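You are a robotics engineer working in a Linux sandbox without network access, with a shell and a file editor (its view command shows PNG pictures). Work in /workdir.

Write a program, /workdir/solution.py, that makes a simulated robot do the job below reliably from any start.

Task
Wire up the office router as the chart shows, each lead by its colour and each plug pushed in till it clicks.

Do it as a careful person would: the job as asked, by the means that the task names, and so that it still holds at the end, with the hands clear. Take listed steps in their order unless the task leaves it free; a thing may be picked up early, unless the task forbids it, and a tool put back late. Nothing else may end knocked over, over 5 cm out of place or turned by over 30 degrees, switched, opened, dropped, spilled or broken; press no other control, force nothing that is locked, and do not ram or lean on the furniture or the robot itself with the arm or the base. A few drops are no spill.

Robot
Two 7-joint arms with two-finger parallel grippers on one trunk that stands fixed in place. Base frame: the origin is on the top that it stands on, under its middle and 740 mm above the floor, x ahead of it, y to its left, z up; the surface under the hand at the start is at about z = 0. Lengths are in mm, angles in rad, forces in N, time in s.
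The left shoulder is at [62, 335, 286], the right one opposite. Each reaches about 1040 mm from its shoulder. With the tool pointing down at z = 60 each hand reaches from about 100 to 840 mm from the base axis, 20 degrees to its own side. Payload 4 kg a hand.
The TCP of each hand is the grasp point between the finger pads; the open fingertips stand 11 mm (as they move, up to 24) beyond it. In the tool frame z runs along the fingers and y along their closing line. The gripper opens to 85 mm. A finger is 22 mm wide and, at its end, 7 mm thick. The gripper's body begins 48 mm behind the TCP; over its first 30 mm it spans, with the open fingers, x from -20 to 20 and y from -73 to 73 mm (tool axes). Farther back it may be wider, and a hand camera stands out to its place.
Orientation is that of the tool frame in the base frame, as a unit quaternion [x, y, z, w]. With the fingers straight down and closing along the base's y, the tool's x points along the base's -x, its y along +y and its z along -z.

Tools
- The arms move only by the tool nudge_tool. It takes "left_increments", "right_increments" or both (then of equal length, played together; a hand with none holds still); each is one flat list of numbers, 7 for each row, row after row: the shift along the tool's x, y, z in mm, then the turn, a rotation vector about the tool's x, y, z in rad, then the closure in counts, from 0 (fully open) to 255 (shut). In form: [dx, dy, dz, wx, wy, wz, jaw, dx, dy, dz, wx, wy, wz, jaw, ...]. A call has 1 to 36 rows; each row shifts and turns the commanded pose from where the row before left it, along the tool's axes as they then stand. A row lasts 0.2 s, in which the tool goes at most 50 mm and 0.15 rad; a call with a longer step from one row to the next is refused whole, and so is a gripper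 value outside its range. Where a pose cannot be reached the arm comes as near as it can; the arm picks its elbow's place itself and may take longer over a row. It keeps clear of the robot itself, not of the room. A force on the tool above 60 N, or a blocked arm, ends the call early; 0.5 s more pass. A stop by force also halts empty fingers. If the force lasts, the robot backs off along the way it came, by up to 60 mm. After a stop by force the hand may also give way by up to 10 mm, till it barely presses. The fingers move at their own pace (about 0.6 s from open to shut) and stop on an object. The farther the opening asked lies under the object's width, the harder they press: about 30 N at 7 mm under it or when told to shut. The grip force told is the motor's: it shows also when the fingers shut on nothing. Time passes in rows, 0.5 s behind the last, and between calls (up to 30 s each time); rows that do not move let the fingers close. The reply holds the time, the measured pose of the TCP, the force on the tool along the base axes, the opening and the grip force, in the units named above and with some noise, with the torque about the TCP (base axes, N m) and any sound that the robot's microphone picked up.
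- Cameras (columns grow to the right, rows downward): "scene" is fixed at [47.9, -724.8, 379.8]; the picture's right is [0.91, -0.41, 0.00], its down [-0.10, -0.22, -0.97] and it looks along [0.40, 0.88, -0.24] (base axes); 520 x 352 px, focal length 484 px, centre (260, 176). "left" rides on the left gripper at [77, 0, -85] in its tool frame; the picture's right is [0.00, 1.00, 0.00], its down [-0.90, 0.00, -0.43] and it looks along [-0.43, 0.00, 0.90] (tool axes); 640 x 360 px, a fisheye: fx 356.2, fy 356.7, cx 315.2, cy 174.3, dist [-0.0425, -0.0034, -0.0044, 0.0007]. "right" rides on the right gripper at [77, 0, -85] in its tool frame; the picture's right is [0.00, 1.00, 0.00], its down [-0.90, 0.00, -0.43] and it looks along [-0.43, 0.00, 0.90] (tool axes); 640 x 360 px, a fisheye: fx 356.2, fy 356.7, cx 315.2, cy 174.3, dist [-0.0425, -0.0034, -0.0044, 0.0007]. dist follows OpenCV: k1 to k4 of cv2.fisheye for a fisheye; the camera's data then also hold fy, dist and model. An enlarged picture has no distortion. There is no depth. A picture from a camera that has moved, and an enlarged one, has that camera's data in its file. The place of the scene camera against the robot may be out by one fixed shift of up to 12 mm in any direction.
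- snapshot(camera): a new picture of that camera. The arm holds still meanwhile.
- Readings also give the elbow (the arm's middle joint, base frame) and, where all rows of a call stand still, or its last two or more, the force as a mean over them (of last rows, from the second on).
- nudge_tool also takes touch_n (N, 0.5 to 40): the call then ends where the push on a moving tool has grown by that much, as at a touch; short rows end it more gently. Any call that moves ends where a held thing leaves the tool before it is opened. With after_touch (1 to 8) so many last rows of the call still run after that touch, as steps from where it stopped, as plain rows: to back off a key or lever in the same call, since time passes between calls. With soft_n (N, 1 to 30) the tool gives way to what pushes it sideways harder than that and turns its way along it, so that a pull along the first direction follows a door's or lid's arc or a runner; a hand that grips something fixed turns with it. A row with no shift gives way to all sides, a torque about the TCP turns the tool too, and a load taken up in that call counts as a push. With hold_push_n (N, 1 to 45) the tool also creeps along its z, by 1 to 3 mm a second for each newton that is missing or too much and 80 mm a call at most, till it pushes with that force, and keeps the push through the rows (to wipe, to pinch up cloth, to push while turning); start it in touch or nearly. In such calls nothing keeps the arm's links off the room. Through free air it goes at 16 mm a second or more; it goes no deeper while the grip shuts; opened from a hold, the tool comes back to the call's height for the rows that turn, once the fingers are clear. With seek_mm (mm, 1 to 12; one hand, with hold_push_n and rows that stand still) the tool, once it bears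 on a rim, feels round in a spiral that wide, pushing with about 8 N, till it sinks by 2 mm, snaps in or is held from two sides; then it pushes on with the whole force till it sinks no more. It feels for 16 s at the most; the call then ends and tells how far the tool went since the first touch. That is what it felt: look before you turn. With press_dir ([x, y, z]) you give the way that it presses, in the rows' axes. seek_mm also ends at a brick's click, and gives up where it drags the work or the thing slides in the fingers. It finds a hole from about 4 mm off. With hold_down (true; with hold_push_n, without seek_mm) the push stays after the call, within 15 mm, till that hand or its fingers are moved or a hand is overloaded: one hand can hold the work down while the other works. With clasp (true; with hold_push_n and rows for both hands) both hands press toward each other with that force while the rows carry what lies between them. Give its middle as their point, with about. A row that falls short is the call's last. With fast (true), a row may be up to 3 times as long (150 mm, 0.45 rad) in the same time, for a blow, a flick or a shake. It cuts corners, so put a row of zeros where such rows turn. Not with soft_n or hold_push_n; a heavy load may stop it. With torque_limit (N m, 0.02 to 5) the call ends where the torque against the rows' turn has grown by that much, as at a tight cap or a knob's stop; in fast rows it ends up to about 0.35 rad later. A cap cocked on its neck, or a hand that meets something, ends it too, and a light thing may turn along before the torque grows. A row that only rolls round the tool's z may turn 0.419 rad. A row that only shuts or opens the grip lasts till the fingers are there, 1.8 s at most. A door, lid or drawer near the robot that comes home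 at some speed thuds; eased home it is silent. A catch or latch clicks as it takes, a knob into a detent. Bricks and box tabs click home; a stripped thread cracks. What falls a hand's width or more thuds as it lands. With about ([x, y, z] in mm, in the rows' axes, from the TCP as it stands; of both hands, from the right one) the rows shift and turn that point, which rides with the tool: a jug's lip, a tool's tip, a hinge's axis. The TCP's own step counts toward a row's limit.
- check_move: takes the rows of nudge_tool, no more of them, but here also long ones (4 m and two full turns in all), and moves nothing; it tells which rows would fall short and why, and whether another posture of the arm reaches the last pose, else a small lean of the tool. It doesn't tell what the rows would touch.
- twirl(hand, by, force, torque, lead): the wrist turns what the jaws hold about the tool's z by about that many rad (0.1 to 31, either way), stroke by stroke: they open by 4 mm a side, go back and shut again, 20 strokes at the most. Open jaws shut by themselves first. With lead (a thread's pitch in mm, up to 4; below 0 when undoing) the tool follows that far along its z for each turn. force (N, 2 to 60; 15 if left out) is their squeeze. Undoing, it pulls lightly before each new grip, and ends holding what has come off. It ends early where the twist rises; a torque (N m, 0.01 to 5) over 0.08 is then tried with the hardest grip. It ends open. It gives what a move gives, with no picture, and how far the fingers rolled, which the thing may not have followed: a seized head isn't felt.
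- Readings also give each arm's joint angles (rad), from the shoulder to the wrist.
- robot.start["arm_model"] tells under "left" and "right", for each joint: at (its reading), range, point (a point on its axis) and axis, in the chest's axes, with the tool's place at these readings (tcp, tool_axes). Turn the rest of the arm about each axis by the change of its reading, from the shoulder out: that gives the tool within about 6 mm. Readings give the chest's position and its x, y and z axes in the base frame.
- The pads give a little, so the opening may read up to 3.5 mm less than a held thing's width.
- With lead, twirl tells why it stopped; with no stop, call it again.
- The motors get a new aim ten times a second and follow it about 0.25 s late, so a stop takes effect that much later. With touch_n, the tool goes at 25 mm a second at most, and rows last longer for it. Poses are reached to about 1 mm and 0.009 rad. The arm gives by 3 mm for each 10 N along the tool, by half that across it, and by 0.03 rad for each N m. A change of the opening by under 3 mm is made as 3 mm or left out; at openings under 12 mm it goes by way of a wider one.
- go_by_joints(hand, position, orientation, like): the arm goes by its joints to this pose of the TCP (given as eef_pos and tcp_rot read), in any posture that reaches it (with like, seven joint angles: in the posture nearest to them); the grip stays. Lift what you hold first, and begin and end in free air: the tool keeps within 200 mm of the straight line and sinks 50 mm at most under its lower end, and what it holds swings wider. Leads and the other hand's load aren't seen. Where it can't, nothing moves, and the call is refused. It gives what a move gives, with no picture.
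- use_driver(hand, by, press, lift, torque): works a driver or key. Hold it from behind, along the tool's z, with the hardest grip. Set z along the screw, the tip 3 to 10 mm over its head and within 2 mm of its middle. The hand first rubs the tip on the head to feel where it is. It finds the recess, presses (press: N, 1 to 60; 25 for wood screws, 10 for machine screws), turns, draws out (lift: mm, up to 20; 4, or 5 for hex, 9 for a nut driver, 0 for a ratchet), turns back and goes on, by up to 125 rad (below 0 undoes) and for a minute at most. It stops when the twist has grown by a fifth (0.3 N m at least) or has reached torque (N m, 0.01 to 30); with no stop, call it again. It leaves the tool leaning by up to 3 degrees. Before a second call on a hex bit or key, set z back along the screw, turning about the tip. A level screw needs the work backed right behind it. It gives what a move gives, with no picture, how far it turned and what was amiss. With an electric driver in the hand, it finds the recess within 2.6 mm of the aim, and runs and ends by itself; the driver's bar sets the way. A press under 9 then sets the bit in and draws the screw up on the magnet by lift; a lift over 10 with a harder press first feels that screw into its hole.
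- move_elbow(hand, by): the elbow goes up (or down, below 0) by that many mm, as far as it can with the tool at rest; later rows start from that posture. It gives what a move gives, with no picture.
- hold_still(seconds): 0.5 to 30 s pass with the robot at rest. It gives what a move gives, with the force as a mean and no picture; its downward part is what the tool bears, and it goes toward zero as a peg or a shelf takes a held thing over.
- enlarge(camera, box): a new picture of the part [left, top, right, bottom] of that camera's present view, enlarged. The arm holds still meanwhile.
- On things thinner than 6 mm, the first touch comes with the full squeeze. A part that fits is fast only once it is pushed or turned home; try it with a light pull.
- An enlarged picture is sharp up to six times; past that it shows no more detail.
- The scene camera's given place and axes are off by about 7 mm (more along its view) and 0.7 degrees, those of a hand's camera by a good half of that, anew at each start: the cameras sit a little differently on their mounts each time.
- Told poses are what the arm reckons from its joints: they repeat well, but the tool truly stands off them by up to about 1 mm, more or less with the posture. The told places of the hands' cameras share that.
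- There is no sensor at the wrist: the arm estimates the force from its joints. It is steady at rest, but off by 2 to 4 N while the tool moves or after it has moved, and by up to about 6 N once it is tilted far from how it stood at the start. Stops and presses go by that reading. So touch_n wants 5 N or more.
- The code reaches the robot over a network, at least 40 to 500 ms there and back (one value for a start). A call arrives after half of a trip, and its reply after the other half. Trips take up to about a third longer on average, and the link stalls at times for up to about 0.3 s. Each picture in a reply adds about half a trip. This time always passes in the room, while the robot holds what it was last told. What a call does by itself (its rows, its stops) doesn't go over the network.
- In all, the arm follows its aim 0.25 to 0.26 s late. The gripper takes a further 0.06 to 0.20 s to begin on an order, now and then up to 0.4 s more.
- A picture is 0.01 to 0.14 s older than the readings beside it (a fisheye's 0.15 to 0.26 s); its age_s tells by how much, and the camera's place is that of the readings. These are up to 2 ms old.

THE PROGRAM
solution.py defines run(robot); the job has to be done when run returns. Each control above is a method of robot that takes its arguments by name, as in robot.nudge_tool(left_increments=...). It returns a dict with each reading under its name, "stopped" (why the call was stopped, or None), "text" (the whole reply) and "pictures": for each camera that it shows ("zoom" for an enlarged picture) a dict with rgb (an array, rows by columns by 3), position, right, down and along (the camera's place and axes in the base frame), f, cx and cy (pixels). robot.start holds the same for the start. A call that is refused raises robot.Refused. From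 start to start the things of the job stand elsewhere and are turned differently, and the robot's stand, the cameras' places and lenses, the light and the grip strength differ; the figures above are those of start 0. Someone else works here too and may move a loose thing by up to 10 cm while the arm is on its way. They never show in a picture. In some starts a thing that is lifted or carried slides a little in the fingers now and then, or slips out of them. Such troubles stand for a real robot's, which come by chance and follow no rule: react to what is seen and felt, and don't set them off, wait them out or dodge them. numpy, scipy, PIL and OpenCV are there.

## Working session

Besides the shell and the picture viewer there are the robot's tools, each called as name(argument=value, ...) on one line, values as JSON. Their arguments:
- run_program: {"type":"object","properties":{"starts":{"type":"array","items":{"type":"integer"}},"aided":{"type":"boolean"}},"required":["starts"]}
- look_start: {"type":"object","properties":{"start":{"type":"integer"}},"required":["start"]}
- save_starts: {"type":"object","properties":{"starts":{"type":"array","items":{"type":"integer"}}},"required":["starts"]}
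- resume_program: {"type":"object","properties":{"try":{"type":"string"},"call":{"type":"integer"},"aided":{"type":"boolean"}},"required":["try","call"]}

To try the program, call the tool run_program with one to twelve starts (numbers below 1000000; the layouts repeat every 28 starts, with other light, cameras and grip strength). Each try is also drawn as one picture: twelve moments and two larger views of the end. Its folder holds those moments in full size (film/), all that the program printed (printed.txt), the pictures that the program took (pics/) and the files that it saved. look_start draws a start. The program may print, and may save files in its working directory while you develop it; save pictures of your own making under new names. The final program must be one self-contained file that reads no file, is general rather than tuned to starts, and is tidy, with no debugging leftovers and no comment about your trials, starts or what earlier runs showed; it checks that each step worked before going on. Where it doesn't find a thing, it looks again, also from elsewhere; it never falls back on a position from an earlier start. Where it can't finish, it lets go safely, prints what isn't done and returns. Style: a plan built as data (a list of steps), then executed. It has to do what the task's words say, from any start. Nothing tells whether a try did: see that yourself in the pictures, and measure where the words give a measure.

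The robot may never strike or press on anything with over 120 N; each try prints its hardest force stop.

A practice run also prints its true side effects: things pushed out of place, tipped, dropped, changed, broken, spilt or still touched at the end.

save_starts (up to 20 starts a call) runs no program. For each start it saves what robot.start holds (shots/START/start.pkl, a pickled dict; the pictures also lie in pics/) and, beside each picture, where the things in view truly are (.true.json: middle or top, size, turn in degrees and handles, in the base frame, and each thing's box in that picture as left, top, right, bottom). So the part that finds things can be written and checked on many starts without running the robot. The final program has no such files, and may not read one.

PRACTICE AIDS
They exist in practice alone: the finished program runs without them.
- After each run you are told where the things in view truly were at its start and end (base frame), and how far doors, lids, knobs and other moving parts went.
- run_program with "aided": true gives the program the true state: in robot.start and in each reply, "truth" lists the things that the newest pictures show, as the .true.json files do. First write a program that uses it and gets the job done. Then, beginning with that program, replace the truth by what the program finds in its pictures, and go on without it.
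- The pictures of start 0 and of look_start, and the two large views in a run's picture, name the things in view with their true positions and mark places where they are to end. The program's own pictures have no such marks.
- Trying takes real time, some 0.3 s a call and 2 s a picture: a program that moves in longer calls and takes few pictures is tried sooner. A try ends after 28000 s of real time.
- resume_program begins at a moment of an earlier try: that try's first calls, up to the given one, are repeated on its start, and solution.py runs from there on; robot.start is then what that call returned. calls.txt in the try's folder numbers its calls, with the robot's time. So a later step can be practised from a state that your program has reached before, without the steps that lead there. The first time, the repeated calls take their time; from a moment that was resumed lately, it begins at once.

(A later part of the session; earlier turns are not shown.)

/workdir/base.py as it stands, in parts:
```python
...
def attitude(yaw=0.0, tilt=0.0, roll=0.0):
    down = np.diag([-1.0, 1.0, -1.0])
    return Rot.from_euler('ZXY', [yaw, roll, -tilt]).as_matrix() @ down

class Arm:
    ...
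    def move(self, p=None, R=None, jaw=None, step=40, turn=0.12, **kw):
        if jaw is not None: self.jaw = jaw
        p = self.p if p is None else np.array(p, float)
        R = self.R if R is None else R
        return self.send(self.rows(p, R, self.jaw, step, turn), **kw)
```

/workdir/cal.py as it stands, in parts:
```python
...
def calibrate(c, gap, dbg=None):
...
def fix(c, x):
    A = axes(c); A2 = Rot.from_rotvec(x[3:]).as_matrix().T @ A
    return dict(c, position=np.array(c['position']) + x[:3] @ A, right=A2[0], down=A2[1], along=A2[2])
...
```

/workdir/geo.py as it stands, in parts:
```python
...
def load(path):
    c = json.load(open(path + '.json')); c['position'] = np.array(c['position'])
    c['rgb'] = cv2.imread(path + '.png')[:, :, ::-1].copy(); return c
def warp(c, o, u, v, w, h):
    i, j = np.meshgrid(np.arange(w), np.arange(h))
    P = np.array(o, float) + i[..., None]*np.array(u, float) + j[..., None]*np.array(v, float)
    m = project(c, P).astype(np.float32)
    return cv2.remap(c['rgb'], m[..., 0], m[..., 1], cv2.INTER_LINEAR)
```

```bash
cd /workdir; grep -v -e ^chest -e ^left -e ^right -e '^\[' runs/006_start0/printed.txt; cat > sheet.py <<'E'
import sys, pickle, cv2, numpy as np
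def sheet(ims, cols, w, path='v/a.png', gamma=.6, rot=True):
    o = []
    for t, im in ims:
        im = (255*(im/255.)**gamma).astype(np.uint8)
        if rot: im = im[::-1, ::-1]
        h = int(im.shape[0]*w/im.shape[1]); im = cv2.resize(im, (w, h), interpolation=cv2.INTER_AREA)
        cv2.putText(im, str(t), (4, 18), 0, .6, (255, 0, 255), 2); o.append(im)
    rows = []
    for i in range(0, len(o), cols):
        r = o[i:i+cols]; H = max(x.shape[0] for x in r)
        r = [np.pad(x, ((0, H-x.shape[0]), (0, 0), (0, 0))) for x in r]; r += [r[0]*0]*(cols-len(r))
        rows.append(np.hstack(r))
    cv2.imwrite(path, np.vstack(rows)[:, :, ::-1])
E
python3 - <<'E'
from sheet import *
o=pickle.load(open('runs/006_start0/out.pkl','rb'))
L=[(e['tag'],list(e['r']['pictures'].values())[0]['rgb']) for e in o if e['tag'] in ('pre','prez','in','grip')]
sheet(L,4,450)
E
```

```text
still [399.6 255.2 100. ] [-0.1  0.1  1. ] [0.03, 0.01, 0.13] 28.5 0.1 None {'time': 6.6}
still [399.6 255.2 100. ] [0. 0. 1.] [0.03, 0.01, 0.13] 28.5 0.2 None {'time': 7.5}
still [399.6 255.2 100. ] [0. 0. 1.] [0.04, 0.01, 0.13] 28.5 0.2 None {'time': 8.6}
y+.3 [399.8 255.2 100. ] [-0.2 -0.1  1.1] [0.12, 0.02, 0.14] 28.5 0.1 None {'time': 9.3}
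y+.3 [399.7 255.2  99.8] [-0.2  0.   1.2] [0.12, 0.02, 0.15] 28.5 0.1 None {'time': 10.1}
y+.3 [399.7 255.2  99.9] [-0.3 -0.1  1.2] [0.12, 0.01, 0.15] 28.5 0.0 None {'time': 10.8}
y+.3 [400.  256.  100.2] [-0.1 -0.2  1.9] [0.14, -0.08, 0.13] 28.5 0.1 None {'time': 11.6}
goal [400.  255.4 100.2] [0.7 0.4 0.3] [0.19, 0.06, -0.03] 28.5 0.0 None {'time': 12.3}
goal [400.  255.4 100. ] [0.1 0.9 0.3] [0.08, 0.01, -0.05] 28.5 0.0 None {'time': 13.1}
goal [399.2 254.3  99.8] [-0.7  1.   1.6] [0.1, -0.04, 0.16] 28.5 0.0 None {'time': 13.8}
table [380.7 254.8  23.9] [0.  0.2 1.5] [-0.06, 0.11, 0.11] 28.5 0.0 stopped in row 14 (left hand): the force on the tool changed by as much as was asked; the commanded pose now lies on the row's line, as far along as the tool got {'time': 18.1}
time: 18.1
stopped in row 14 (left hand): the force on the tool changed by as much as was asked; the commanded pose now lies on the row's line, as far along as the tool got
down [334.1 314.9  27.9] [-0.7 -0.3 -0.4] [0.2, 0.06, -0.04] 28.5 0.1 None {'time': 21.6}
grip [334.1 314.9  27.8] [-0.7 -0.3 -0.4] [0.2, 0.06, -0.04] 13.9 29.3 None {'time': 22.7}
lift [333.5 315.   62.6] [ 0.  -0.3  0. ] [0.23, -0.03, -0.1] 13.9 30.2 None {'time': 23.5}
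pre [409.1 244.7  57.3] [-1.5  0.5  0.4] [0.0, -0.2, 0.09] 13.9 29.7 None {'time': 26.6}
push0 [411.7 244.5  57.1] [-1.8 -0.4  0.3] [0.11, -0.2, -0.04] 13.9 29.8 None {'time': 27.9}
push1 [413.1 244.   57.3] [-1.8  0.1  0.7] [-0.02, -0.29, 0.04] 13.9 29.5 None {'time': 29.1}
push2 [415.4 243.9  57. ] [-1.5 -0.3  0.3] [0.06, -0.18, -0.04] 13.9 29.5 None {'time': 30.2}
push3 [416.7 244.6  56.8] [-3.3  0.   0.5] [0.13, -0.09, 0.1] 13.9 29.8 None {'time': 31.4}
push4 [416.8 244.4  56.6] [-5.  -0.2 -0.1] [0.14, -0.08, 0.07] 13.9 29.7 None {'time': 32.5}
push5 [416.9 244.4  56.7] [-8.6 -0.3  1.1] [0.13, -0.06, 0.05] 13.9 30.0 None {'time': 33.7}
push6 [417.  244.4  56.8] [-11.8   1.    2.4] [0.16, -0.04, 0.07] 13.9 30.0 None {'time': 34.8}
push7 [417.1 244.4  56.7] [-15.    1.6   3. ] [0.08, 0.11, 0.03] 13.9 29.3 None {'time': 36.0}
push8 [417.2 244.4  56.7] [-16.6   1.3   4.2] [0.07, 0.11, 0.04] 13.9 30.1 None {'time': 37.1}
push9 [417.3 244.4  56.8] [-19.5   0.9   5.7] [0.07, 0.16, 0.02] 13.9 29.5 None {'time': 38.3}
push10 [417.6 244.5  56.3] [-21.8   2.4   6.9] [-0.04, 0.28, -0.01] 13.9 29.7 None {'time': 39.4}
push11 [418.  244.5  56.2] [-25.5   1.4   7.4] [0.17, 0.31, -0.13] 13.9 29.9 None {'time': 40.6}
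push12 [418.3 244.6  55.8] [-27.7  -0.1   8.4] [0.2, 0.38, -0.2] 13.9 29.7 None {'time': 41.7}
push13 [418.7 244.7  55.4] [-30.5   1.1   7.6] [0.12, 0.32, -0.16] 13.9 29.9 None {'time': 42.9}
time: 42.9
open [418.8 244.5  55.3] [-0.8 -0.5  0.6] [0.15, -0.14, 0.01] 26.7 0.1 None {'time': 44.4}
down [389.7 164.7  27.7] [-0.5  0.   1.6] [0.11, -0.03, -0.12] 26.7 0.1 None {'time': 48.7}
grip [388.6 165.2  27.6] [0.1 0.4 0.1] [-0.06, 0.01, 0.08] 13.3 30.0 None {'time': 49.9}
lift [389.5 164.1  62.6] [0.  0.6 0. ] [0.12, -0.07, -0.06] 13.3 30.2 None {'time': 50.8}
pre [411.6 290.3  57.2] [-1.2 -0.3  0.9] [0.2, -0.1, -0.06] 12.7 30.1 None {'time': 54.3}
push0 [412.3 290.1  56.8] [-0.6  0.1  0.9] [0.08, -0.04, -0.04] 12.7 30.4 None {'time': 55.6}
push1 [414.5 289.9  56.8] [-1.8  0.1  1.5] [-0.03, -0.24, 0.05] 12.7 29.2 None {'time': 56.8}
push2 [416.7 290.2  56.7] [-1.2  0.5  0.7] [-0.07, -0.2, -0.03] 12.7 29.7 None {'time': 57.9}
push3 [417.9 290.   57.6] [-3.4  0.2  0.5] [-0.07, -0.21, 0.04] 12.7 30.1 None {'time': 59.1}
push4 [418.  290.   57.5] [-6.3  0.9  1.9] [-0.05, -0.22, 0.06] 12.7 29.9 None {'time': 60.2}
push5 [418.  290.1  57.4] [-8.2 -1.3  2.4] [0.15, -0.17, -0.05] 12.7 29.7 None {'time': 61.4}
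push6 [418.1 290.2  57.3] [-11.4  -1.5   3.5] [0.14, -0.11, -0.07] 12.7 29.7 None {'time': 62.5}
push7 [418.2 290.2  57.1] [-14.5  -0.2   4.5] [0.12, -0.09, -0.02] 12.7 29.9 None {'time': 63.6}
push8 [418.4 290.4  57. ] [-17.7  -0.1   5.8] [0.06, -0.02, -0.12] 12.7 29.7 None {'time': 64.8}
push9 [418.5 290.5  56.7] [-21.5  -0.7   7.1] [0.11, -0.01, -0.04] 12.7 30.0 None {'time': 65.9}
push10 [418.7 290.5  56.7] [-23.9  -1.3   6. ] [0.06, -0.04, -0.05] 12.7 30.1 None {'time': 67.1}
push11 [418.9 290.6  56.5] [-27.1  -1.5   7. ] [0.1, 0.06, -0.09] 13.3 29.7 None {'time': 68.2}
push12 [419.4 290.4  55.6] [-28.6  -0.4   7. ] [0.07, 0.24, 0.0] 12.7 29.9 None {'time': 69.4}
push13 [420.1 290.6  55.1] [-30.   -1.4   6.9] [0.04, 0.17, -0.03] 12.7 29.9 None {'time': 70.5}
time: 70.5
open [434.3 291.9  55.7] [-8.1  3.1 -1. ] [0.0, 0.0, -0.1] 26.4 0.1 None {'time': 71.6}
```

View /workdir/v/a.png

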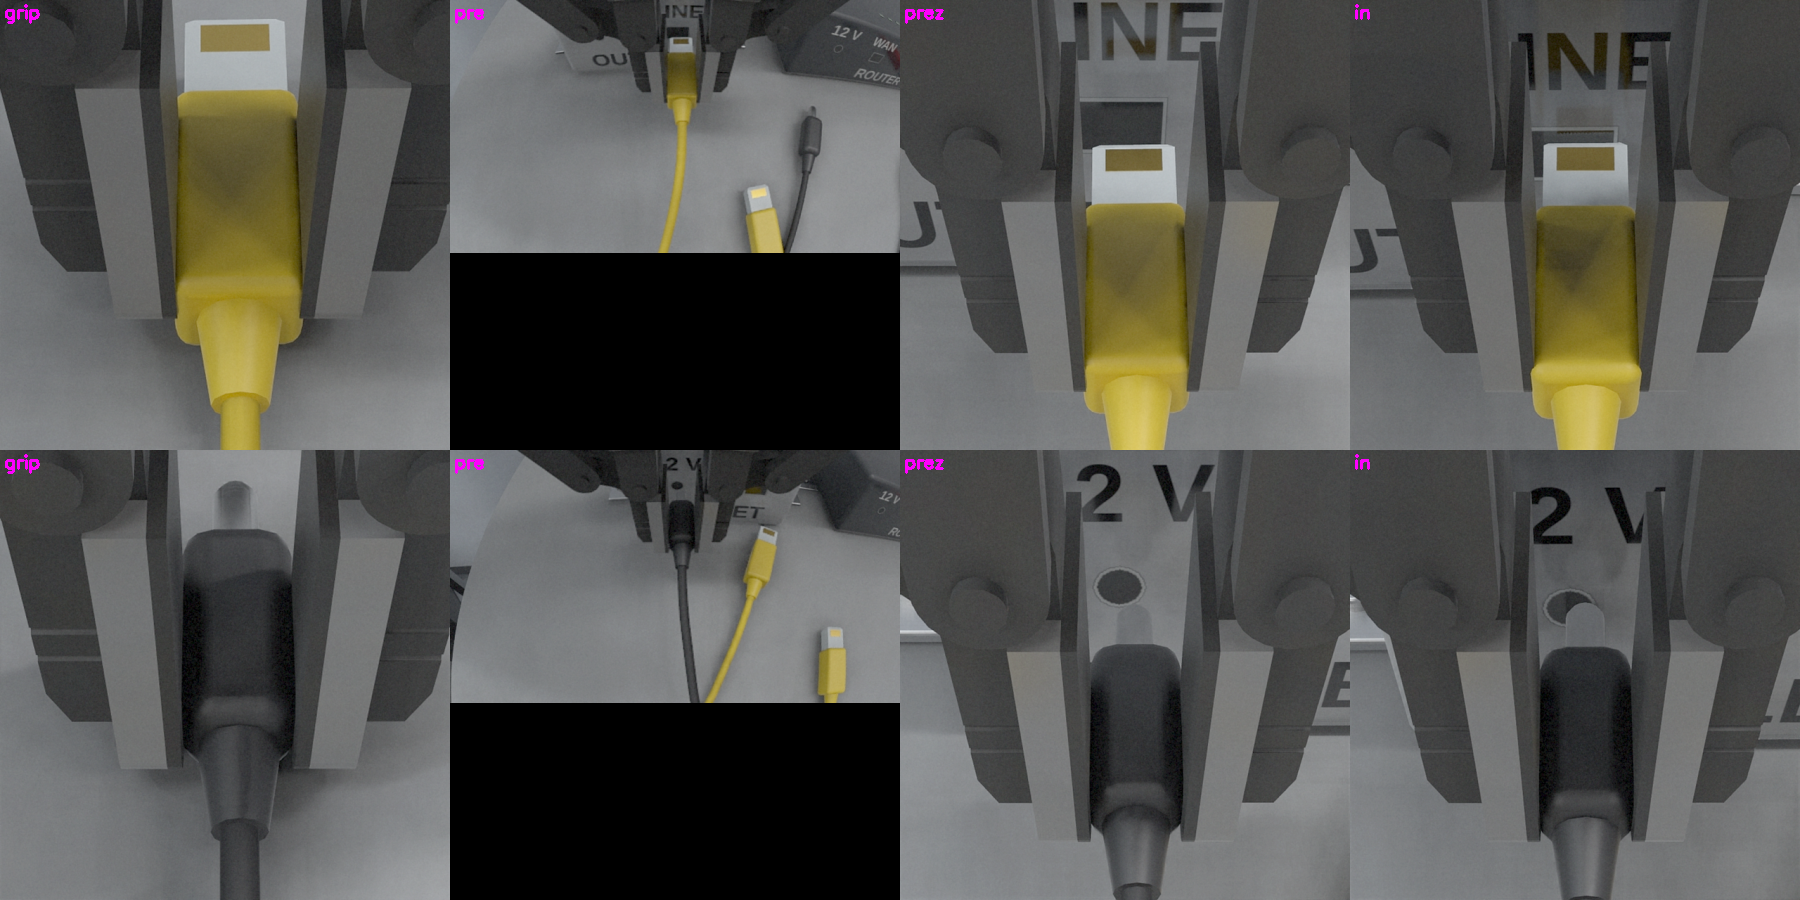

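```bash
cd /workdir; cat base.py > solution.py; cat >> solution.py <<'E'
from PIL import Image
def run(robot):
    L, Rr = Arm(robot, 'left'), Arm(robot, 'right')
    out = []
    d = np.radians
    def shot(A, tag, box=None):
        r = robot.snapshot(camera=A.side) if box is None else robot.enlarge(camera=A.side, box=box)
        out.append(dict(tag=tag, side=A.side, r=r, last=A.r))
        return r
    L.move([330, 330, 300], attitude())
    A = Rr
    A.move([300, -100, 200], attitude(0, d(-25)))
    shot(A, 'fing', [140, 30, 500, 360])
    for y in (265, 115, 20, -120):
        A.move([390, y, 110], attitude(0, d(15)))
        A.move([400, y, 60], attitude(0, d(30))); A.move()
        shot(A, 'face', [185, 60, 445, 320])
        A.move([390, y, 110], attitude(0, d(15)))
    A.move([410, -260, 110], attitude(0, d(10)))
    A.move([410, -260, 60], attitude(0, d(18))); A.move()
    shot(A, 'face', [165, 60, 465, 360])
    A.move([400, -200, 150], attitude())
    for p, b in (([400, -48, 45], [235, 120, 395, 280]), ([380, 62, 45], [235, 100, 395, 260])):
        A.move(np.add(p, [0, 0, 50]), attitude(d(-7 if p[1] < 0 else -20)))
        A.move(p); shot(A, 'top', b)
        A.move(np.add(p, [0, 0, 50]))
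    for p in ([389, -38, 45], [356, 71, 45]):
        A.move(np.add(p, [0, 0, 50]), attitude(d(83 if p[1] < 0 else 70)))
        A.move(p); shot(A, 'side', [215, 100, 415, 300])
        A.move(np.add(p, [0, 0, 50]))
    pickle.dump(out, open('out.pkl', 'wb'))
E
```

```text
(no output)
```

run_program(starts=[0], aided=true)

```text
start 0: the program ran to its end; ended at 49 s after 44 calls; force stops 0; side effects: none; picture: runs/007_start0/film.png
truly, at the start (base frame, mm): black lead middle [265.0, 150.0, 3.0]; black plug middle [392.0, 164.0, 7.0], turned -110.0 degrees; black plug middle [356.0, 61.0, 7.0], turned -110.0 degrees; yellow lead middle [220.0, 257.0, 4.0]; yellow plug middle [337.0, 315.0, 7.0], turned -87.0 degrees; yellow plug middle [339.0, 204.0, 7.0], turned -90.0 degrees; blue lead middle [256.0, -74.0, 3.0]; blue plug middle [389.0, -48.0, 7.0], turned -97.0 degrees; blue plug middle [354.0, -145.0, 7.0], turned -103.0 degrees; red lead middle [283.0, -37.0, 4.0]; red plug middle [405.0, 2.0, 7.0], turned -96.0 degrees; red plug middle [393.0, -107.0, 7.0], turned -98.0 degrees; chart middle [659.0, 102.0, 170.0], turned -85.0 degrees
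truly, at the end (base frame, mm): black lead middle [265.0, 150.0, 3.0]; black plug middle [392.0, 164.0, 7.0], turned -110.0 degrees; black plug middle [356.0, 61.0, 7.0], turned -110.0 degrees; yellow lead middle [220.0, 257.0, 4.0]; yellow plug middle [337.0, 315.0, 7.0], turned -87.0 degrees; yellow plug middle [339.0, 204.0, 7.0], turned -90.0 degrees; blue lead middle [256.0, -74.0, 3.0]; blue plug middle [389.0, -48.0, 7.0], turned -97.0 degrees; blue plug middle [354.0, -145.0, 7.0], turned -103.0 degrees; red lead middle [283.0, -37.0, 4.0]; red plug middle [405.0, 2.0, 7.0], turned -96.0 degrees; red plug middle [393.0, -107.0, 7.0], turned -98.0 degrees; chart middle [659.0, 102.0, 170.0], turned -85.0 degrees
```

```bash
cd /workdir; cat > t3.py <<'E'
from cal import *
np.set_printoptions(precision=2, suppress=True, linewidth=200)
o=pickle.load(open('runs/007_start0/out.pkl','rb'))
Z=[e['r']['pictures']['zoom'] for e in o]
x,sc,r,rr=calibrate(Z[0],85.2); print(x[:3],np.degrees(x[3:]),sc,r)
Z=[fix(dict(c,cx=c['cx']-.5,cy=c['cy']-.5),x) for c in Z]
def grid(im,x0,y0,sx,sy,K,step=10):
    im=(255*(im/max(im.max(),1))**0.7).astype(np.uint8).copy()
    for i in range(0,im.shape[1],K*step):
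        cv2.line(im,(i,0),(i,8),(255,0,0)); cv2.putText(im,f'{x0+sx*i/K:.0f}',(i+1,20),0,.35,(255,0,0))
    for j in range(0,im.shape[0],K*step):
        cv2.line(im,(0,j),(8,j),(255,0,0)); cv2.putText(im,f'{y0+sy*j/K:.0f}',(10,j+4),0,.35,(255,0,0))
    return im
K=4; ims=[]
for c,y in zip(Z[1:6],(265,115,20,-120,-260)):
    ims.append(grid(warp(c,[445,y+75,70],[0,-1/K,0],[0,0,-1/K],150*K,75*K),y+75,70,-1,-1,K))
    g=cv2.GaussianBlur(warp(c,[445,y+75,70],[0,-.1,0],[0,0,-.1],1500,750).mean(2),(0,0),1.2)
    bg=cv2.medianBlur(cv2.resize(g,None,fx=.2,fy=.2).astype(np.uint8),41); bg=cv2.resize(bg,(1500,750))
    dd=g-bg; dd=dd if y in(115,20,-260) else -dd
    m=dd>.5*np.percentile(dd[100:700,300:1200],98)
    n,l,st,ce=cv2.connectedComponentsWithStats(cv2.morphologyEx(m.astype(np.uint8),cv2.MORPH_CLOSE,np.ones((1,45))))
    for s in st[1:]:
        if 50<s[3]<140 and s[2]>50: print(y,'y %.1f..%.1f  z %.1f..%.1f'%(y+75-s[0]/10,y+75-(s[0]+s[2])/10,70-s[1]/10,70-(s[1]+s[3])/10), 'c %.1f %.1f  size %.1f %.1f'%(y+75-s[0]/10-s[2]/20,70-s[1]/10-s[3]/20,s[2]/10,s[3]/10))
ims.append(ims[0]*0)
A=np.vstack([np.hstack(ims[:3]),np.hstack(ims[3:])])
ims=[];K=6
for c,(px,py,yaw) in zip(Z[6:],[(389,-48,-7),(356,61,-20)]*2):
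    a=np.array([np.cos(np.radians(yaw)),np.sin(np.radians(yaw)),0]); b=np.array([-a[1],a[0],0])
    ims.append(grid(warp(c,np.array([px,py,13])-37*a+20*b,a/K,-b/K,75*K,40*K),-37,20,1,-1,K,5))
cv2.imwrite('v/a.png',np.vstack([A,np.hstack(ims)])[:,:,::-1])
pickle.dump(Z,open('Z7.pkl','wb'))
E
python3 t3.py
```

```text
[ 0.64 -0.63 -4.5 ] [ 0.16 -0.16  0.08] 0.41212082 0.07691118876688241
265 y 261.3..233.8  z 55.8..47.0 c 247.6 51.4  size 27.5 8.8
265 y 287.9..281.1  z 55.6..47.1 c 284.5 51.4  size 6.8 8.5
265 y 301.5..290.3  z 42.0..32.1 c 295.9 37.0  size 11.2 9.9
265 y 254.2..241.1  z 40.0..30.9 c 247.6 35.5  size 13.1 9.1
265 y 212.3..204.4  z 39.0..33.8 c 208.4 36.4  size 7.9 5.2
265 y 302.8..238.0  z 19.5..8.3 c 270.4 13.9  size 64.8 11.2
115 y 166.2..139.3  z 69.3..63.6 c 152.8 66.5  size 26.9 5.7
115 y 153.9..56.6  z 69.3..61.8 c 105.2 65.5  size 97.3 7.5
115 y 110.4..81.6  z 55.7..46.8 c 96.0 51.2  size 28.8 8.9
115 y 150.6..137.9  z 55.6..46.8 c 144.2 51.2  size 12.7 8.8
115 y 133.8..125.8  z 55.5..46.8 c 129.8 51.1  size 8.0 8.7
115 y 102.4..88.4  z 40.7..30.4 c 95.4 35.6  size 14.0 10.3
115 y 142.3..134.6  z 37.0..31.8 c 138.5 34.4  size 7.7 5.2
115 y 187.3..180.4  z 23.9..16.8 c 183.9 20.3  size 6.9 7.1
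115 y 104.3..40.0  z 19.7..8.0 c 72.2 13.9  size 64.3 11.7
20 y -8.7..-14.7  z 55.7..47.1 c -11.7 51.4  size 6.0 8.6
20 y 62.0..38.7  z 55.6..47.1 c 50.4 51.4  size 23.3 8.5
20 y 33.8..28.1  z 55.6..47.1 c 30.9 51.4  size 5.7 8.5
20 y 19.1..-4.3  z 55.6..47.1 c 7.4 51.4  size 23.4 8.5
20 y 52.2..38.1  z 40.8..30.4 c 45.2 35.6  size 14.1 10.4
20 y 9.2..-4.8  z 40.8..30.5 c 2.2 35.6  size 14.0 10.3
20 y -46.0..-52.2  z 25.4..15.7 c -49.1 20.5  size 6.2 9.7
20 y 95.0..36.0  z 19.8..8.1 c 65.5 13.9  size 59.0 11.7
20 y 4.2..-10.3  z 0.9..-5.0 c -3.0 -2.0  size 14.5 5.9
-120 y -107.4..-131.8  z 55.7..47.0 c -119.6 51.4  size 24.4 8.7
-120 y -113.2..-126.4  z 40.2..31.0 c -119.8 35.6  size 13.2 9.2
-120 y -99.2..-139.3  z 19.8..8.2 c -119.2 14.0  size 40.1 11.6
-260 y -305.4..-313.8  z 70.0..62.4 c -309.6 66.2  size 8.4 7.6
-260 y -227.0..-251.6  z 55.8..46.9 c -239.3 51.3  size 24.6 8.9
-260 y -329.9..-335.0  z 27.4..17.1 c -332.4 22.2  size 5.1 10.3
-260 y -241.1..-298.0  z 19.9..8.1 c -269.6 14.0  size 56.9 11.8
```

View /workdir/v/a.png

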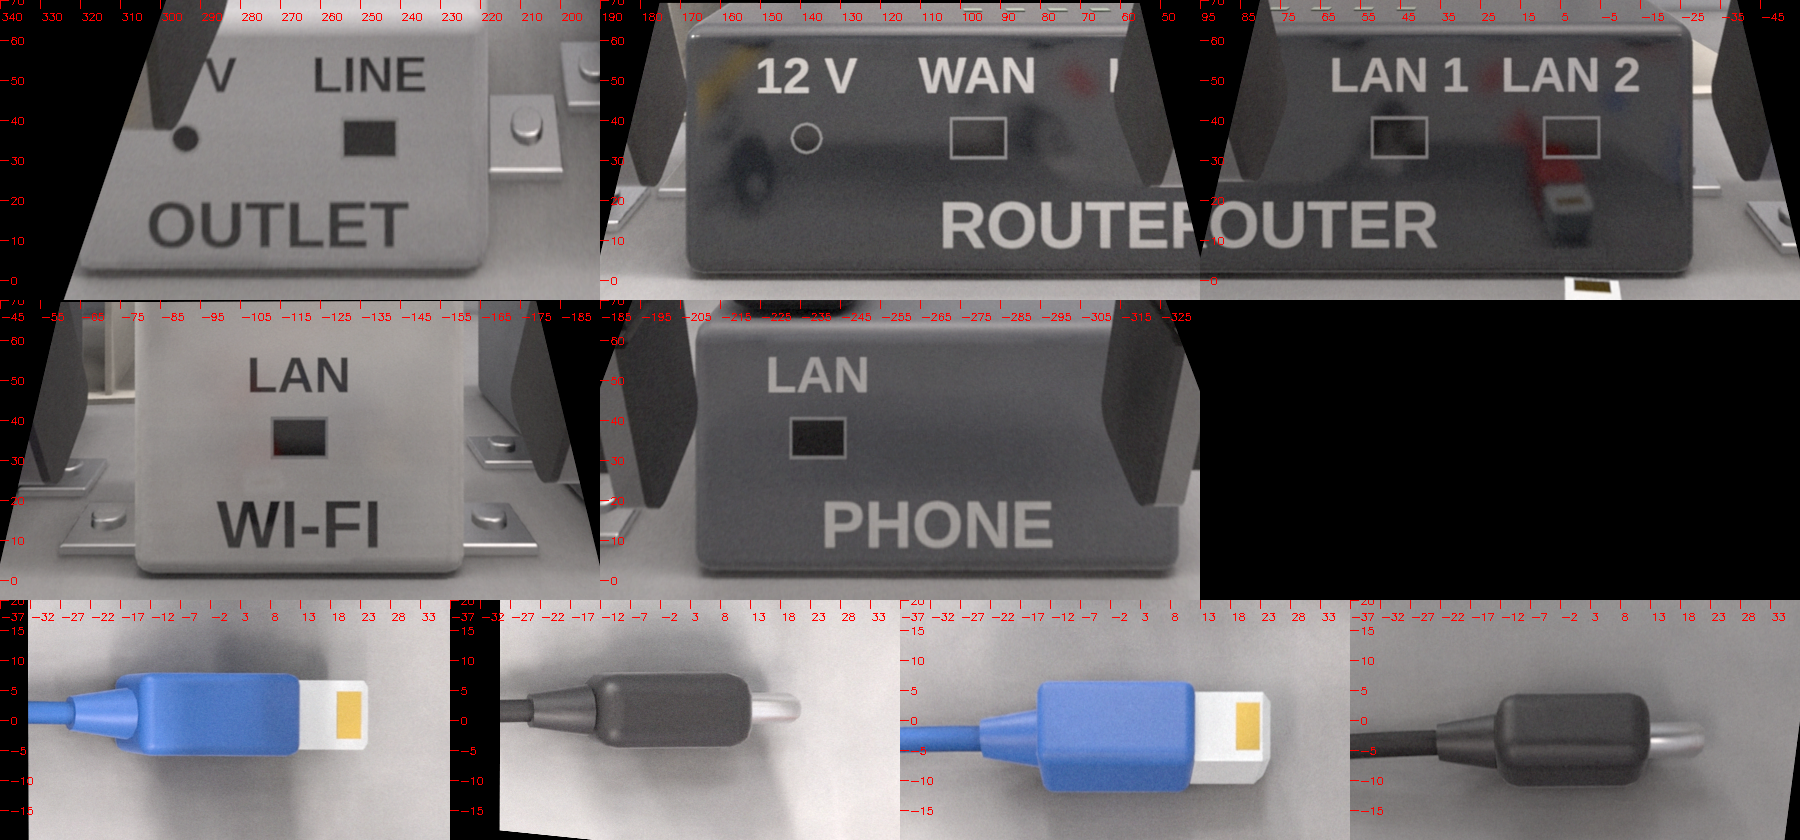

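```bash
cd /workdir; cat > base.py <<'E'
import numpy as np, cv2, pickle, time
from scipy.spatial.transform import Rotation as Rot
np.set_printoptions(precision=1, suppress=True, linewidth=200)
d = np.radians
def attitude(yaw=0.0, tilt=0.0, roll=0.0):
    down = np.diag([-1.0, 1.0, -1.0])
    return Rot.from_euler('ZXY', [yaw, roll, -tilt]).as_matrix() @ down
out = []
class Arm:
    def __init__(self, robot, side):
        self.robot, self.side = robot, side
        self.jaw = 0
        self.read(robot.start)
        self.ap, self.aR = self.p, self.R
    def read(self, r):
        self.r = r
        s = self.side
        self.p = np.array(r[s + '_eef_pos'], float)
        self.R = Rot.from_quat(r[s + '_tcp_rot']).as_matrix()
        self.force = np.array(r[s + '_wrist_force'], float)
        self.gap = r[s + '_finger_gap']
    def rows(self, p, R, jaw, step=40, turn=0.12):
        rv = Rot.from_matrix(self.aR.T @ R).as_rotvec()
        n = max(1, int(np.ceil(max(np.linalg.norm(p - self.ap) / step, np.linalg.norm(rv) / turn))))
        out = []
        for i in range(n):
            Ri = self.aR @ Rot.from_rotvec(rv * i / n).as_matrix()
            out += [*(Ri.T @ (p - self.ap) / n), *(rv / n), jaw]
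        return [float(v) for v in out]
    def send(self, rows, **kw):
        r = self.robot.nudge_tool(**{self.side + '_increments': rows}, **kw)
        self.read(r)
        return r
    def move(self, p=None, R=None, jaw=None, step=40, turn=0.12, **kw):
        if jaw is not None: self.jaw = jaw
        p = self.ap if p is None else np.array(p, float)
        R = self.aR if R is None else R
        r = self.send(self.rows(p, R, self.jaw, step, turn), **kw)
        self.ap, self.aR = p, R
        if r['stopped'] or 'out of reach' in r['text']:
            self.ap = self.p
            if not r['stopped']: self.aR = self.R; print('SHORT', p, self.p)
        return r
    def settle(self, p, tol=0.4, n=4):
        p = np.array(p, float)
        for i in range(n):
            e = p - self.p
            if np.abs(e[1:]).max() < tol: break
            self.ap = self.ap - .7 * e; self.move(self.ap + .7 * e)
        self.ap = p
def shot(A, tag, box=None):
    r = A.robot.snapshot(camera=A.side) if box is None else A.robot.enlarge(camera=A.side, box=box)
    out.append(dict(tag=tag, side=A.side, r=r, last=A.r))
    return r
def show(A, tag):
    r = A.r
    print(tag, A.p, A.force, r[A.side + '_ft_torque'], A.gap, r[A.side + '_gripper_force'], (r['stopped'] or '')[:40], {k: v for k, v in r.items() if not k.startswith(('left', 'right', 'chest', 'text', 'truth', 'pictures', 'stopped'))})
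E
cat base.py > solution.py; cat >> solution.py <<'E'
def run(robot):
    L, Rr = Arm(robot, 'left'), Arm(robot, 'right')
    Rr.move([280, -480, 450], attitude(d(-45)))
    for (px, py, yaw), (sx, sy, sz), nose in (((337, 315, 3), (444.6, 246.5, 35.7), 25), ((392, 164, -20), (444.6, 292.5, 35.7), 23)):
        a = np.array([np.cos(d(yaw)), np.sin(d(yaw)), 0])
        g = np.array([px, py, 26.5]) - 3 * a
        L.move(g + [0, 0, 50], attitude(d(yaw)), jaw=175)
        L.move(g); L.move(jaw=255); show(L, 'grip'); shot(L, 'grip', [235, 190, 395, 350])
        h = L.p[2] - 6.5; reach = (np.array([px, py, 0]) - L.p) @ a + nose
        L.move(g + [0, 0, 35])
        q = np.array([sx - reach, sy, sz + h])
        L.move(q - [15, 0, -5], attitude(), step=20); L.move(q - [5, 0, 0]); show(L, 'pre'); shot(L, 'prez', [235, 190, 395, 350])
        print('q', q)
        for dy, dz in ((1.5, 0), (-1.5, 0), (0, 1.5), (0, -1.5), (1, 0), (-1, 0), (0, 1), (0, -1), (.5, .5), (-.5, -.5)):
            t = q + [0, dy, dz]
            L.move(t - [4, 0, 0]); L.move(t - [1.5, 0, 0]); L.settle(t - [1.5, 0, 0]); p0 = L.p
            L.move(t + [5, 0, 0], step=1); print(dy, dz, p0 - q, L.p - q, L.force)
            L.move(t - [4, 0, 0], step=3)
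        L.move(q - [2, 0, 0]); L.settle(q - [2, 0, 0])
        for i in range(14):
            L.move(q + [2*i, 0, 0]); show(L, f'push{i}')
            if 'click' in L.r['text']: print([l for l in L.r['text'].split('\n') if 'click' in l])
            if L.force[0] < -35: break
        shot(L, 'in', [235, 190, 395, 350])
        x = L.p[0]
        for dx in (0, -2, -4, -6, 0):
            L.move([x + dx, q[1], q[2]]); show(L, f'pull{dx}')
        L.move(jaw=175); show(L, 'open')
        L.move(L.p + [-5, 0, 60]); r = shot(L, 'after'); print([t for t in r['truth'] if 'plug' in t['name']][:4])
    pickle.dump(out, open('out.pkl', 'wb'))
E
```

```text
(no output)
```

run_program(starts=[0], aided=true)

```text
start 0: the program ran to its end; ended at 148 s after 150 calls; force stops 0; side effects: none; picture: runs/008_start0/film.png
truly, at the start (base frame, mm): black lead middle [265.0, 150.0, 3.0]; black plug middle [392.0, 164.0, 7.0], turned -110.0 degrees; black plug middle [356.0, 61.0, 7.0], turned -110.0 degrees; yellow lead middle [220.0, 257.0, 4.0]; yellow plug middle [337.0, 315.0, 7.0], turned -87.0 degrees; yellow plug middle [339.0, 204.0, 7.0], turned -90.0 degrees; blue lead middle [256.0, -74.0, 3.0]; blue plug middle [389.0, -48.0, 7.0], turned -97.0 degrees; blue plug middle [354.0, -145.0, 7.0], turned -103.0 degrees; red lead middle [283.0, -37.0, 4.0]; red plug middle [405.0, 2.0, 7.0], turned -96.0 degrees; red plug middle [393.0, -107.0, 7.0], turned -98.0 degrees; chart middle [659.0, 102.0, 170.0], turned -85.0 degrees
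truly, at the end (base frame, mm): black lead middle [287.0, 207.0, 7.0]; black plug middle [420.0, 289.0, 8.0], turned -85.0 degrees; black plug middle [356.0, 61.0, 7.0], turned -131.0 degrees; yellow lead middle [284.0, 263.0, 8.0]; yellow plug middle [430.0, 249.0, 36.0], turned -95.0 degrees; yellow plug middle [349.0, 200.0, 7.0], turned -96.0 degrees; blue lead middle [256.0, -74.0, 3.0]; blue plug middle [389.0, -48.0, 7.0], turned -97.0 degrees; blue plug middle [354.0, -145.0, 7.0], turned -103.0 degrees; red lead middle [283.0, -37.0, 4.0]; red plug middle [405.0, 2.0, 7.0], turned -96.0 degrees; red plug middle [393.0, -107.0, 7.0], turned -98.0 degrees; chart middle [659.0, 102.0, 170.0], turned -85.0 degrees; three keycap middle [286.0, -506.0, 6.0], turned -79.0 degrees; divide keycap middle [338.0, -506.0, 6.0], turned -81.0 degrees
  0.8]
0.5 0.5 [-2.7  0.7  0.2] [0.6 0.5 0. ] [-6.2  0.6  1.7]
-0.5 -0.5 [-2.9 -0.7 -0.5] [ 0.3 -0.5 -0.9] [-5.7 -0.6  0.7]
push0 [416.8 292.3  55.7] [-1.7  0.1  0.2] [0.14, -0.27, 0.11] 12.7 30.1  {'time': 132.8}
push1 [418.6 292.3  55.4] [-1.7  1.  -0.1] [-0.01, -0.26, 0.11] 12.7 29.9  {'time': 133.5}
push2 [418.7 292.5  55.4] [-3.3  0.4  0.8] [-0.03, -0.12, 0.04] 12.7 29.6  {'time': 134.3}
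push3 [418.8 292.5  55.5] [-6.7  1.3  2.1] [-0.16, -0.16, 0.02] 12.7 29.7  {'time': 135.0}
push4 [418.9 292.6  55.6] [-9.8  0.3  1.7] [-0.03, -0.13, -0.04] 12.7 29.5  {'time': 135.8}
push5 [419.  292.6  55.7] [-13.5   0.    3.2] [-0.03, -0.13, -0.04] 12.7 29.9  {'time': 136.5}
push6 [419.2 292.8  54. ] [-13.9   2.7   2.6] [-0.14, 0.09, 0.13] 12.7 29.5  {'time': 137.3}
push7 [419.2 292.8  54.1] [-16.1   1.4   3. ] [-0.17, 0.1, 0.08] 12.7 29.7  {'time': 138.0}
push8 [419.3 292.8  54.2] [-19.6   1.    4.2] [-0.19, 0.12, 0.08] 12.7 29.8  {'time': 138.8}
push9 [419.6 292.8  53.9] [-23.1   0.1   4.2] [-0.09, 0.17, 0.09] 12.7 29.2  {'time': 139.5}
push10 [420.4 292.5  53.1] [-24.2   0.3   3.5] [-0.11, 0.28, 0.09] 12.7 30.1  {'time': 140.3}
push11 [421.3 292.6  51.9] [-26.   -0.5   2. ] [-0.06, 0.26, 0.16] 12.7 29.9  {'time': 141.0}
push12 [423.2 292.7  50.4] [-26.6  -0.7  -1.4] [0.14, 0.2, 0.03] 13.3 29.8  {'time': 141.8}
push13 [423.6 292.9  50.1] [-27.7  -1.8  -2.3] [0.27, 0.23, 0.03] 13.3 29.9  {'time': 142.5}
pull0 [422.3 292.3  55.8] [-1.4 -0.6  0. ] [0.15, 0.03, -0.06] 13.3 29.7  {'time': 143.4}
pull-2 [420.  292.4  56. ] [-0.2 -0.2  0.2] [0.15, 0.11, -0.02] 13.3 29.4  {'time': 144.1}
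pull-4 [417.6 292.3  55.7] [1.4 0.1 0.8] [0.11, 0.17, 0.02] 13.3 30.2  {'time': 144.8}
pull-6 [415.3 292.3  55.7] [1.4 0.2 0.6] [0.33, 0.21, -0.03] 13.3 29.4  {'time': 145.6}
pull0 [422.1 292.5  56.2] [-1.9 -0.1 -0.1] [0.27, -0.29, 0.1] 13.3 30.0  {'time': 146.3}
open [422.1 292.5  56.1] [-2.1 -0.1  0. ] [0.28, -0.32, 0.1] 26.7 0.0  {'time': 147.3}
[{'name': 'black plug', 'centre': [420.0, 289.0, 8.0], 'size': [13.0, 13.0, 46.0], 'yaw': -85.0, 'tilt': 85, 'foot_top_z': [-1.0, 16.0]}, {'name': 'black plug', 'centre': [356.0, 61.0, 7.0], 'size': [13.0, 13.0, 46.0], 'yaw': -131.0, 'tilt': 90, 'foot_top_z': [0.0, 13.0]}, {'name': 'yellow plug', 'centre': [430.0, 249.0, 36.0], 'size': [14.0, 13.0, 50.0], 'yaw': -95.0, 'tilt': 91, 'foot_top_z': [29.0, 43.0]}, {'name': 'yellow plug', 'centre': [349.0, 200.0, 7.0], 'size': [14.0, 13.0, 50.0], 'yaw': -96.0, 'tilt': 90, 'foot_top_z': [0.0, 13.0]}]
```

```bash
cd /workdir; cut -c1-420 runs/008_start0/printed.txt
```

```text
grip [333.7 314.9  26.3] [-0.4  1.5  1.7] [-0.13, -0.03, 0.16] 13.9 29.4  {'time': 8.0}
pre [410.5 246.5  55.5] [-1.1  1.2  1.2] [-0.13, -0.04, 0.06] 13.9 30.2  {'time': 11.2}
q [416.3 246.5  55.5]
1.5 0 [-1.9  1.8 -0.1] [2.  0.9 0.4] [-6.8 -1.8  3.2]
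-1.5 0 [-2.2 -1.4 -0.1] [ 1.8 -0.7  0.6] [-7.2  2.3  2.7]
0 1.5 [-2.  -0.1  1.4] [3.  0.4 0.6] [-3.7 -0.5  0. ]
0 -1.5 [-2.3  0.2 -1.7] [ 0.4  0.3 -2.1] [-6.6  0.6  2.8]
1 0 [-2.6  1.2 -0.3] [2.5 0.5 0.5] [-4.1 -0.2  0.4]
-1 0 [-2.9 -0.7  0.3] [ 2.5 -0.1  0.4] [-3.6  1.5  1.9]
0 1 [-2.8  0.   1.1] [2.5 0.5 0.6] [-2.7 -0.5  1.2]
0 -1 [-3.4 -0.2 -1.3] [ 1.6  0.3 -0.5] [-5.4  0.5  3.1]
0.5 0.5 [-3.6  0.4  0.1] [2.2 0.4 0.2] [-3.   0.7  1.3]
-0.5 -0.5 [-2.  -0.5 -0.5] [ 2.6 -0.3  0.3] [-5.8  0.9  1.8]
push0 [416.2 246.1  55.9] [-1.3  1.1  0.3] [-0.05, -0.17, 0.07] 13.9 29.8  {'time': 62.7}
push1 [418.2 246.   55.9] [-2.2  0.8  0. ] [0.12, -0.09, 0.14] 13.9 29.8  {'time': 63.4}
push2 [419.5 246.5  55.8] [-4.9 -0.2  1.7] [0.15, -0.15, 0.05] 13.9 29.1  {'time': 64.2}
push3 [420.2 246.4  55.9] [-7.1  0.7  2.9] [-0.01, -0.13, 0.03] 13.9 29.6  {'time': 64.9}
push4 [422.8 246.7  56.2] [-5.2  1.5  2.4] [-0.06, -0.12, -0.04] 13.9 30.3  {'time': 65.7}
push5 [423.2 246.6  56.2] [-7.2  2.2  2.6] [-0.08, -0.1, 0.0] 13.9 29.7  {'time': 66.4}
push6 [424.  246.5  56. ] [-10.5   1.5   4.7] [0.0, -0.05, 0.04] 13.9 29.9  {'time': 67.2}
push7 [424.5 246.4  56.1] [-11.9   1.6   5.3] [-0.02, -0.03, 0.1] 13.9 29.2  {'time': 67.9}
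push8 [425.2 246.6  56.4] [-14.1   0.8   5.4] [-0.08, 0.07, 0.09] 13.9 30.0  {'time': 68.6}
push9 [425.8 246.5  56.3] [-16.2   0.2   5.4] [0.11, 0.04, 0.12] 13.9 30.2  {'time': 69.4}
push10 [430.2 246.5  56.1] [-14.    0.9   5.6] [-0.03, -0.31, 0.01] 13.9 29.7  {'time': 70.1, 'heard': 'snap'}
push11 [430.2 246.5  56.1] [-17.1   1.1   7.3] [-0.04, -0.32, 0.01] 13.9 30.0  {'time': 70.9}
push12 [430.3 246.5  56.2] [-20.5   0.6   8.7] [-0.03, -0.3, 0.0] 13.9 29.7  {'time': 71.6}
push13 [430.4 246.6  56.2] [-22.4  -0.5   9.2] [-0.02, -0.25, -0.01] 13.9 29.9  {'time': 72.4}
pull0 [430.  246.5  55.8] [-3.7  0.6  2.1] [0.2, -0.12, -0.06] 13.9 29.9  {'time': 73.2}
pull-2 [429.9 246.6  55.7] [ 0.7 -1.1 -0.2] [0.17, -0.15, -0.08] 13.9 29.7  {'time': 74.1}
pull-4 [429.7 246.6  55.6] [ 5.3 -1.  -1.8] [0.17, -0.21, -0.06] 13.9 29.9  {'time': 74.9}
pull-6 [429.  246.7  55.6] [ 8.1 -0.4 -1.6] [0.24, -0.06, -0.01] 13.9 30.3  {'time': 75.6}
pull0 [428.9 246.7  55.8] [-2.2  0.2  1.5] [0.12, 0.01, 0.13] 13.9 30.1  {'time': 76.4}
open [429.8 246.1  55.8] [-1.2  0.7  0.7] [-0.13, -0.1, -0.02] 26.7 0.0  {'time': 77.3}
[{'name': 'black plug', 'centre': [392.0, 164.0, 7.0], 'size': [13.0, 13.0, 46.0], 'yaw': -110.0, 'tilt': 90, 'foot_top_z': [0.0, 13.0]}, {'name': 'black plug', 'centre': [356.0, 61.0, 7.0], 'size': [13.0, 13.0, 46.0], 'yaw': -110.0, 'tilt': 90, 'foot_top_z': [0.0, 13.0]}, {'name': 'yellow plug', 'centre': [432.0, 247.0, 36.0], 'size': [14.0, 13.0, 50.0], 'yaw': -90.0, 'tilt': 90, 'foot_top_z': [29.0, 43.0]}, {'name'
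grip [388.7 164.8  26.8] [-0.1  0.3  2.1] [0.04, -0.03, 0.03] 12.7 30.0  {'time': 81.7}
pre [413.1 292.1  55.5] [-1.8  0.9  1.1] [-0.1, -0.23, 0.04] 13.3 29.7  {'time': 85.2}
q [418.2 292.5  56. ]
1.5 0 [-1.4  1.7 -0.1] [ 0.6  1.6 -0.4] [-8.7 -0.6  2.3]
-1.5 0 [-1.4 -1.5  0. ] [ 0.3 -1.5 -0.5] [-8.7 -0.4  3.2]
0 1.5 [-1.2 -0.1  1.5] [ 0.5 -0.1  1. ] [-8.5 -1.3  2.6]
0 -1.5 [-1.9 -0.1 -1.4] [ 0.9  0.2 -2.4] [-6.4  1.6  1.8]
1 0 [-2.1  1.  -0.2] [ 0.6  0.8 -0.6] [-7.7 -0.9  1.4]
-1 0 [-2.5 -0.9 -0.2] [ 0.7 -0.8 -0.6] [-5.5  0.3  1.2]
0 1 [-2.4  0.1  1.1] [0.2 0.2 0.9] [-6.8  0.3  1.3]
0 -1 [-2.9 -0.4 -1.3] [ 0.7  0.2 -1.7] [-6.   1.   0.8]
0.5 0.5 [-2.7  0.7  0.2] [0.6 0.5 0. ] [-6.2  0.6  1.7]
-0.5 -0.5 [-2.9 -0.7 -0.5] [ 0.3 -0.5 -0.9] [-5.7 -0.6  0.7]
push0 [416.8 292.3  55.7] [-1.7  0.1  0.2] [0.14, -0.27, 0.11] 12.7 30.1  {'time': 132.8}
push1 [418.6 292.3  55.4] [-1.7  1.  -0.1] [-0.01, -0.26, 0.11] 12.7 29.9  {'time': 133.5}
push2 [418.7 292.5  55.4] [-3.3  0.4  0.8] [-0.03, -0.12, 0.04] 12.7 29.6  {'time': 134.3}
push3 [418.8 292.5  55.5] [-6.7  1.3  2.1] [-0.16, -0.16, 0.02] 12.7 29.7  {'time': 135.0}
push4 [418.9 292.6  55.6] [-9.8  0.3  1.7] [-0.03, -0.13, -0.04] 12.7 29.5  {'time': 135.8}
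push5 [419.  292.6  55.7] [-13.5   0.    3.2] [-0.03, -0.13, -0.04] 12.7 29.9  {'time': 136.5}
push6 [419.2 292.8  54. ] [-13.9   2.7   2.6] [-0.14, 0.09, 0.13] 12.7 29.5  {'time': 137.3}
push7 [419.2 292.8  54.1] [-16.1   1.4   3. ] [-0.17, 0.1, 0.08] 12.7 29.7  {'time': 138.0}
push8 [419.3 292.8  54.2] [-19.6   1.    4.2] [-0.19, 0.12, 0.08] 12.7 29.8  {'time': 138.8}
push9 [419.6 292.8  53.9] [-23.1   0.1   4.2] [-0.09, 0.17, 0.09] 12.7 29.2  {'time': 139.5}
push10 [420.4 292.5  53.1] [-24.2   0.3   3.5] [-0.11, 0.28, 0.09] 12.7 30.1  {'time': 140.3}
push11 [421.3 292.6  51.9] [-26.   -0.5   2. ] [-0.06, 0.26, 0.16] 12.7 29.9  {'time': 141.0}
push12 [423.2 292.7  50.4] [-26.6  -0.7  -1.4] [0.14, 0.2, 0.03] 13.3 29.8  {'time': 141.8}
push13 [423.6 292.9  50.1] [-27.7  -1.8  -2.3] [0.27, 0.23, 0.03] 13.3 29.9  {'time': 142.5}
pull0 [422.3 292.3  55.8] [-1.4 -0.6  0. ] [0.15, 0.03, -0.06] 13.3 29.7  {'time': 143.4}
pull-2 [420.  292.4  56. ] [-0.2 -0.2  0.2] [0.15, 0.11, -0.02] 13.3 29.4  {'time': 144.1}
pull-4 [417.6 292.3  55.7] [1.4 0.1 0.8] [0.11, 0.17, 0.02] 13.3 30.2  {'time': 144.8}
pull-6 [415.3 292.3  55.7] [1.4 0.2 0.6] [0.33, 0.21, -0.03] 13.3 29.4  {'time': 145.6}
pull0 [422.1 292.5  56.2] [-1.9 -0.1 -0.1] [0.27, -0.29, 0.1] 13.3 30.0  {'time': 146.3}
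open [422.1 292.5  56.1] [-2.1 -0.1  0. ] [0.28, -0.32, 0.1] 26.7 0.0  {'time': 147.3}
[{'name': 'black plug', 'centre': [420.0, 289.0, 8.0], 'size': [13.0, 13.0, 46.0], 'yaw': -85.0, 'tilt': 85, 'foot_top_z': [-1.0, 16.0]}, {'name': 'black plug', 'centre': [356.0, 61.0, 7.0], 'size': [13.0, 13.0, 46.0], 'yaw': -131.0, 'tilt': 90, 'foot_top_z': [0.0, 13.0]}, {'name': 'yellow plug', 'centre': [430.0, 249.0, 36.0], 'size': [14.0, 13.0, 50.0], 'yaw': -95.0, 'tilt': 91, 'foot_top_z': [29.0, 43.0]}, {'name'
```

```bash
cd /workdir; python3 - <<'E'
from sheet import *
o=pickle.load(open('runs/008_start0/out.pkl','rb'))
L=[(e['tag'],list(e['r']['pictures'].values())[0]['rgb']) for e in o]
sheet(L,4,450)
E
```

```text
(no output)
```

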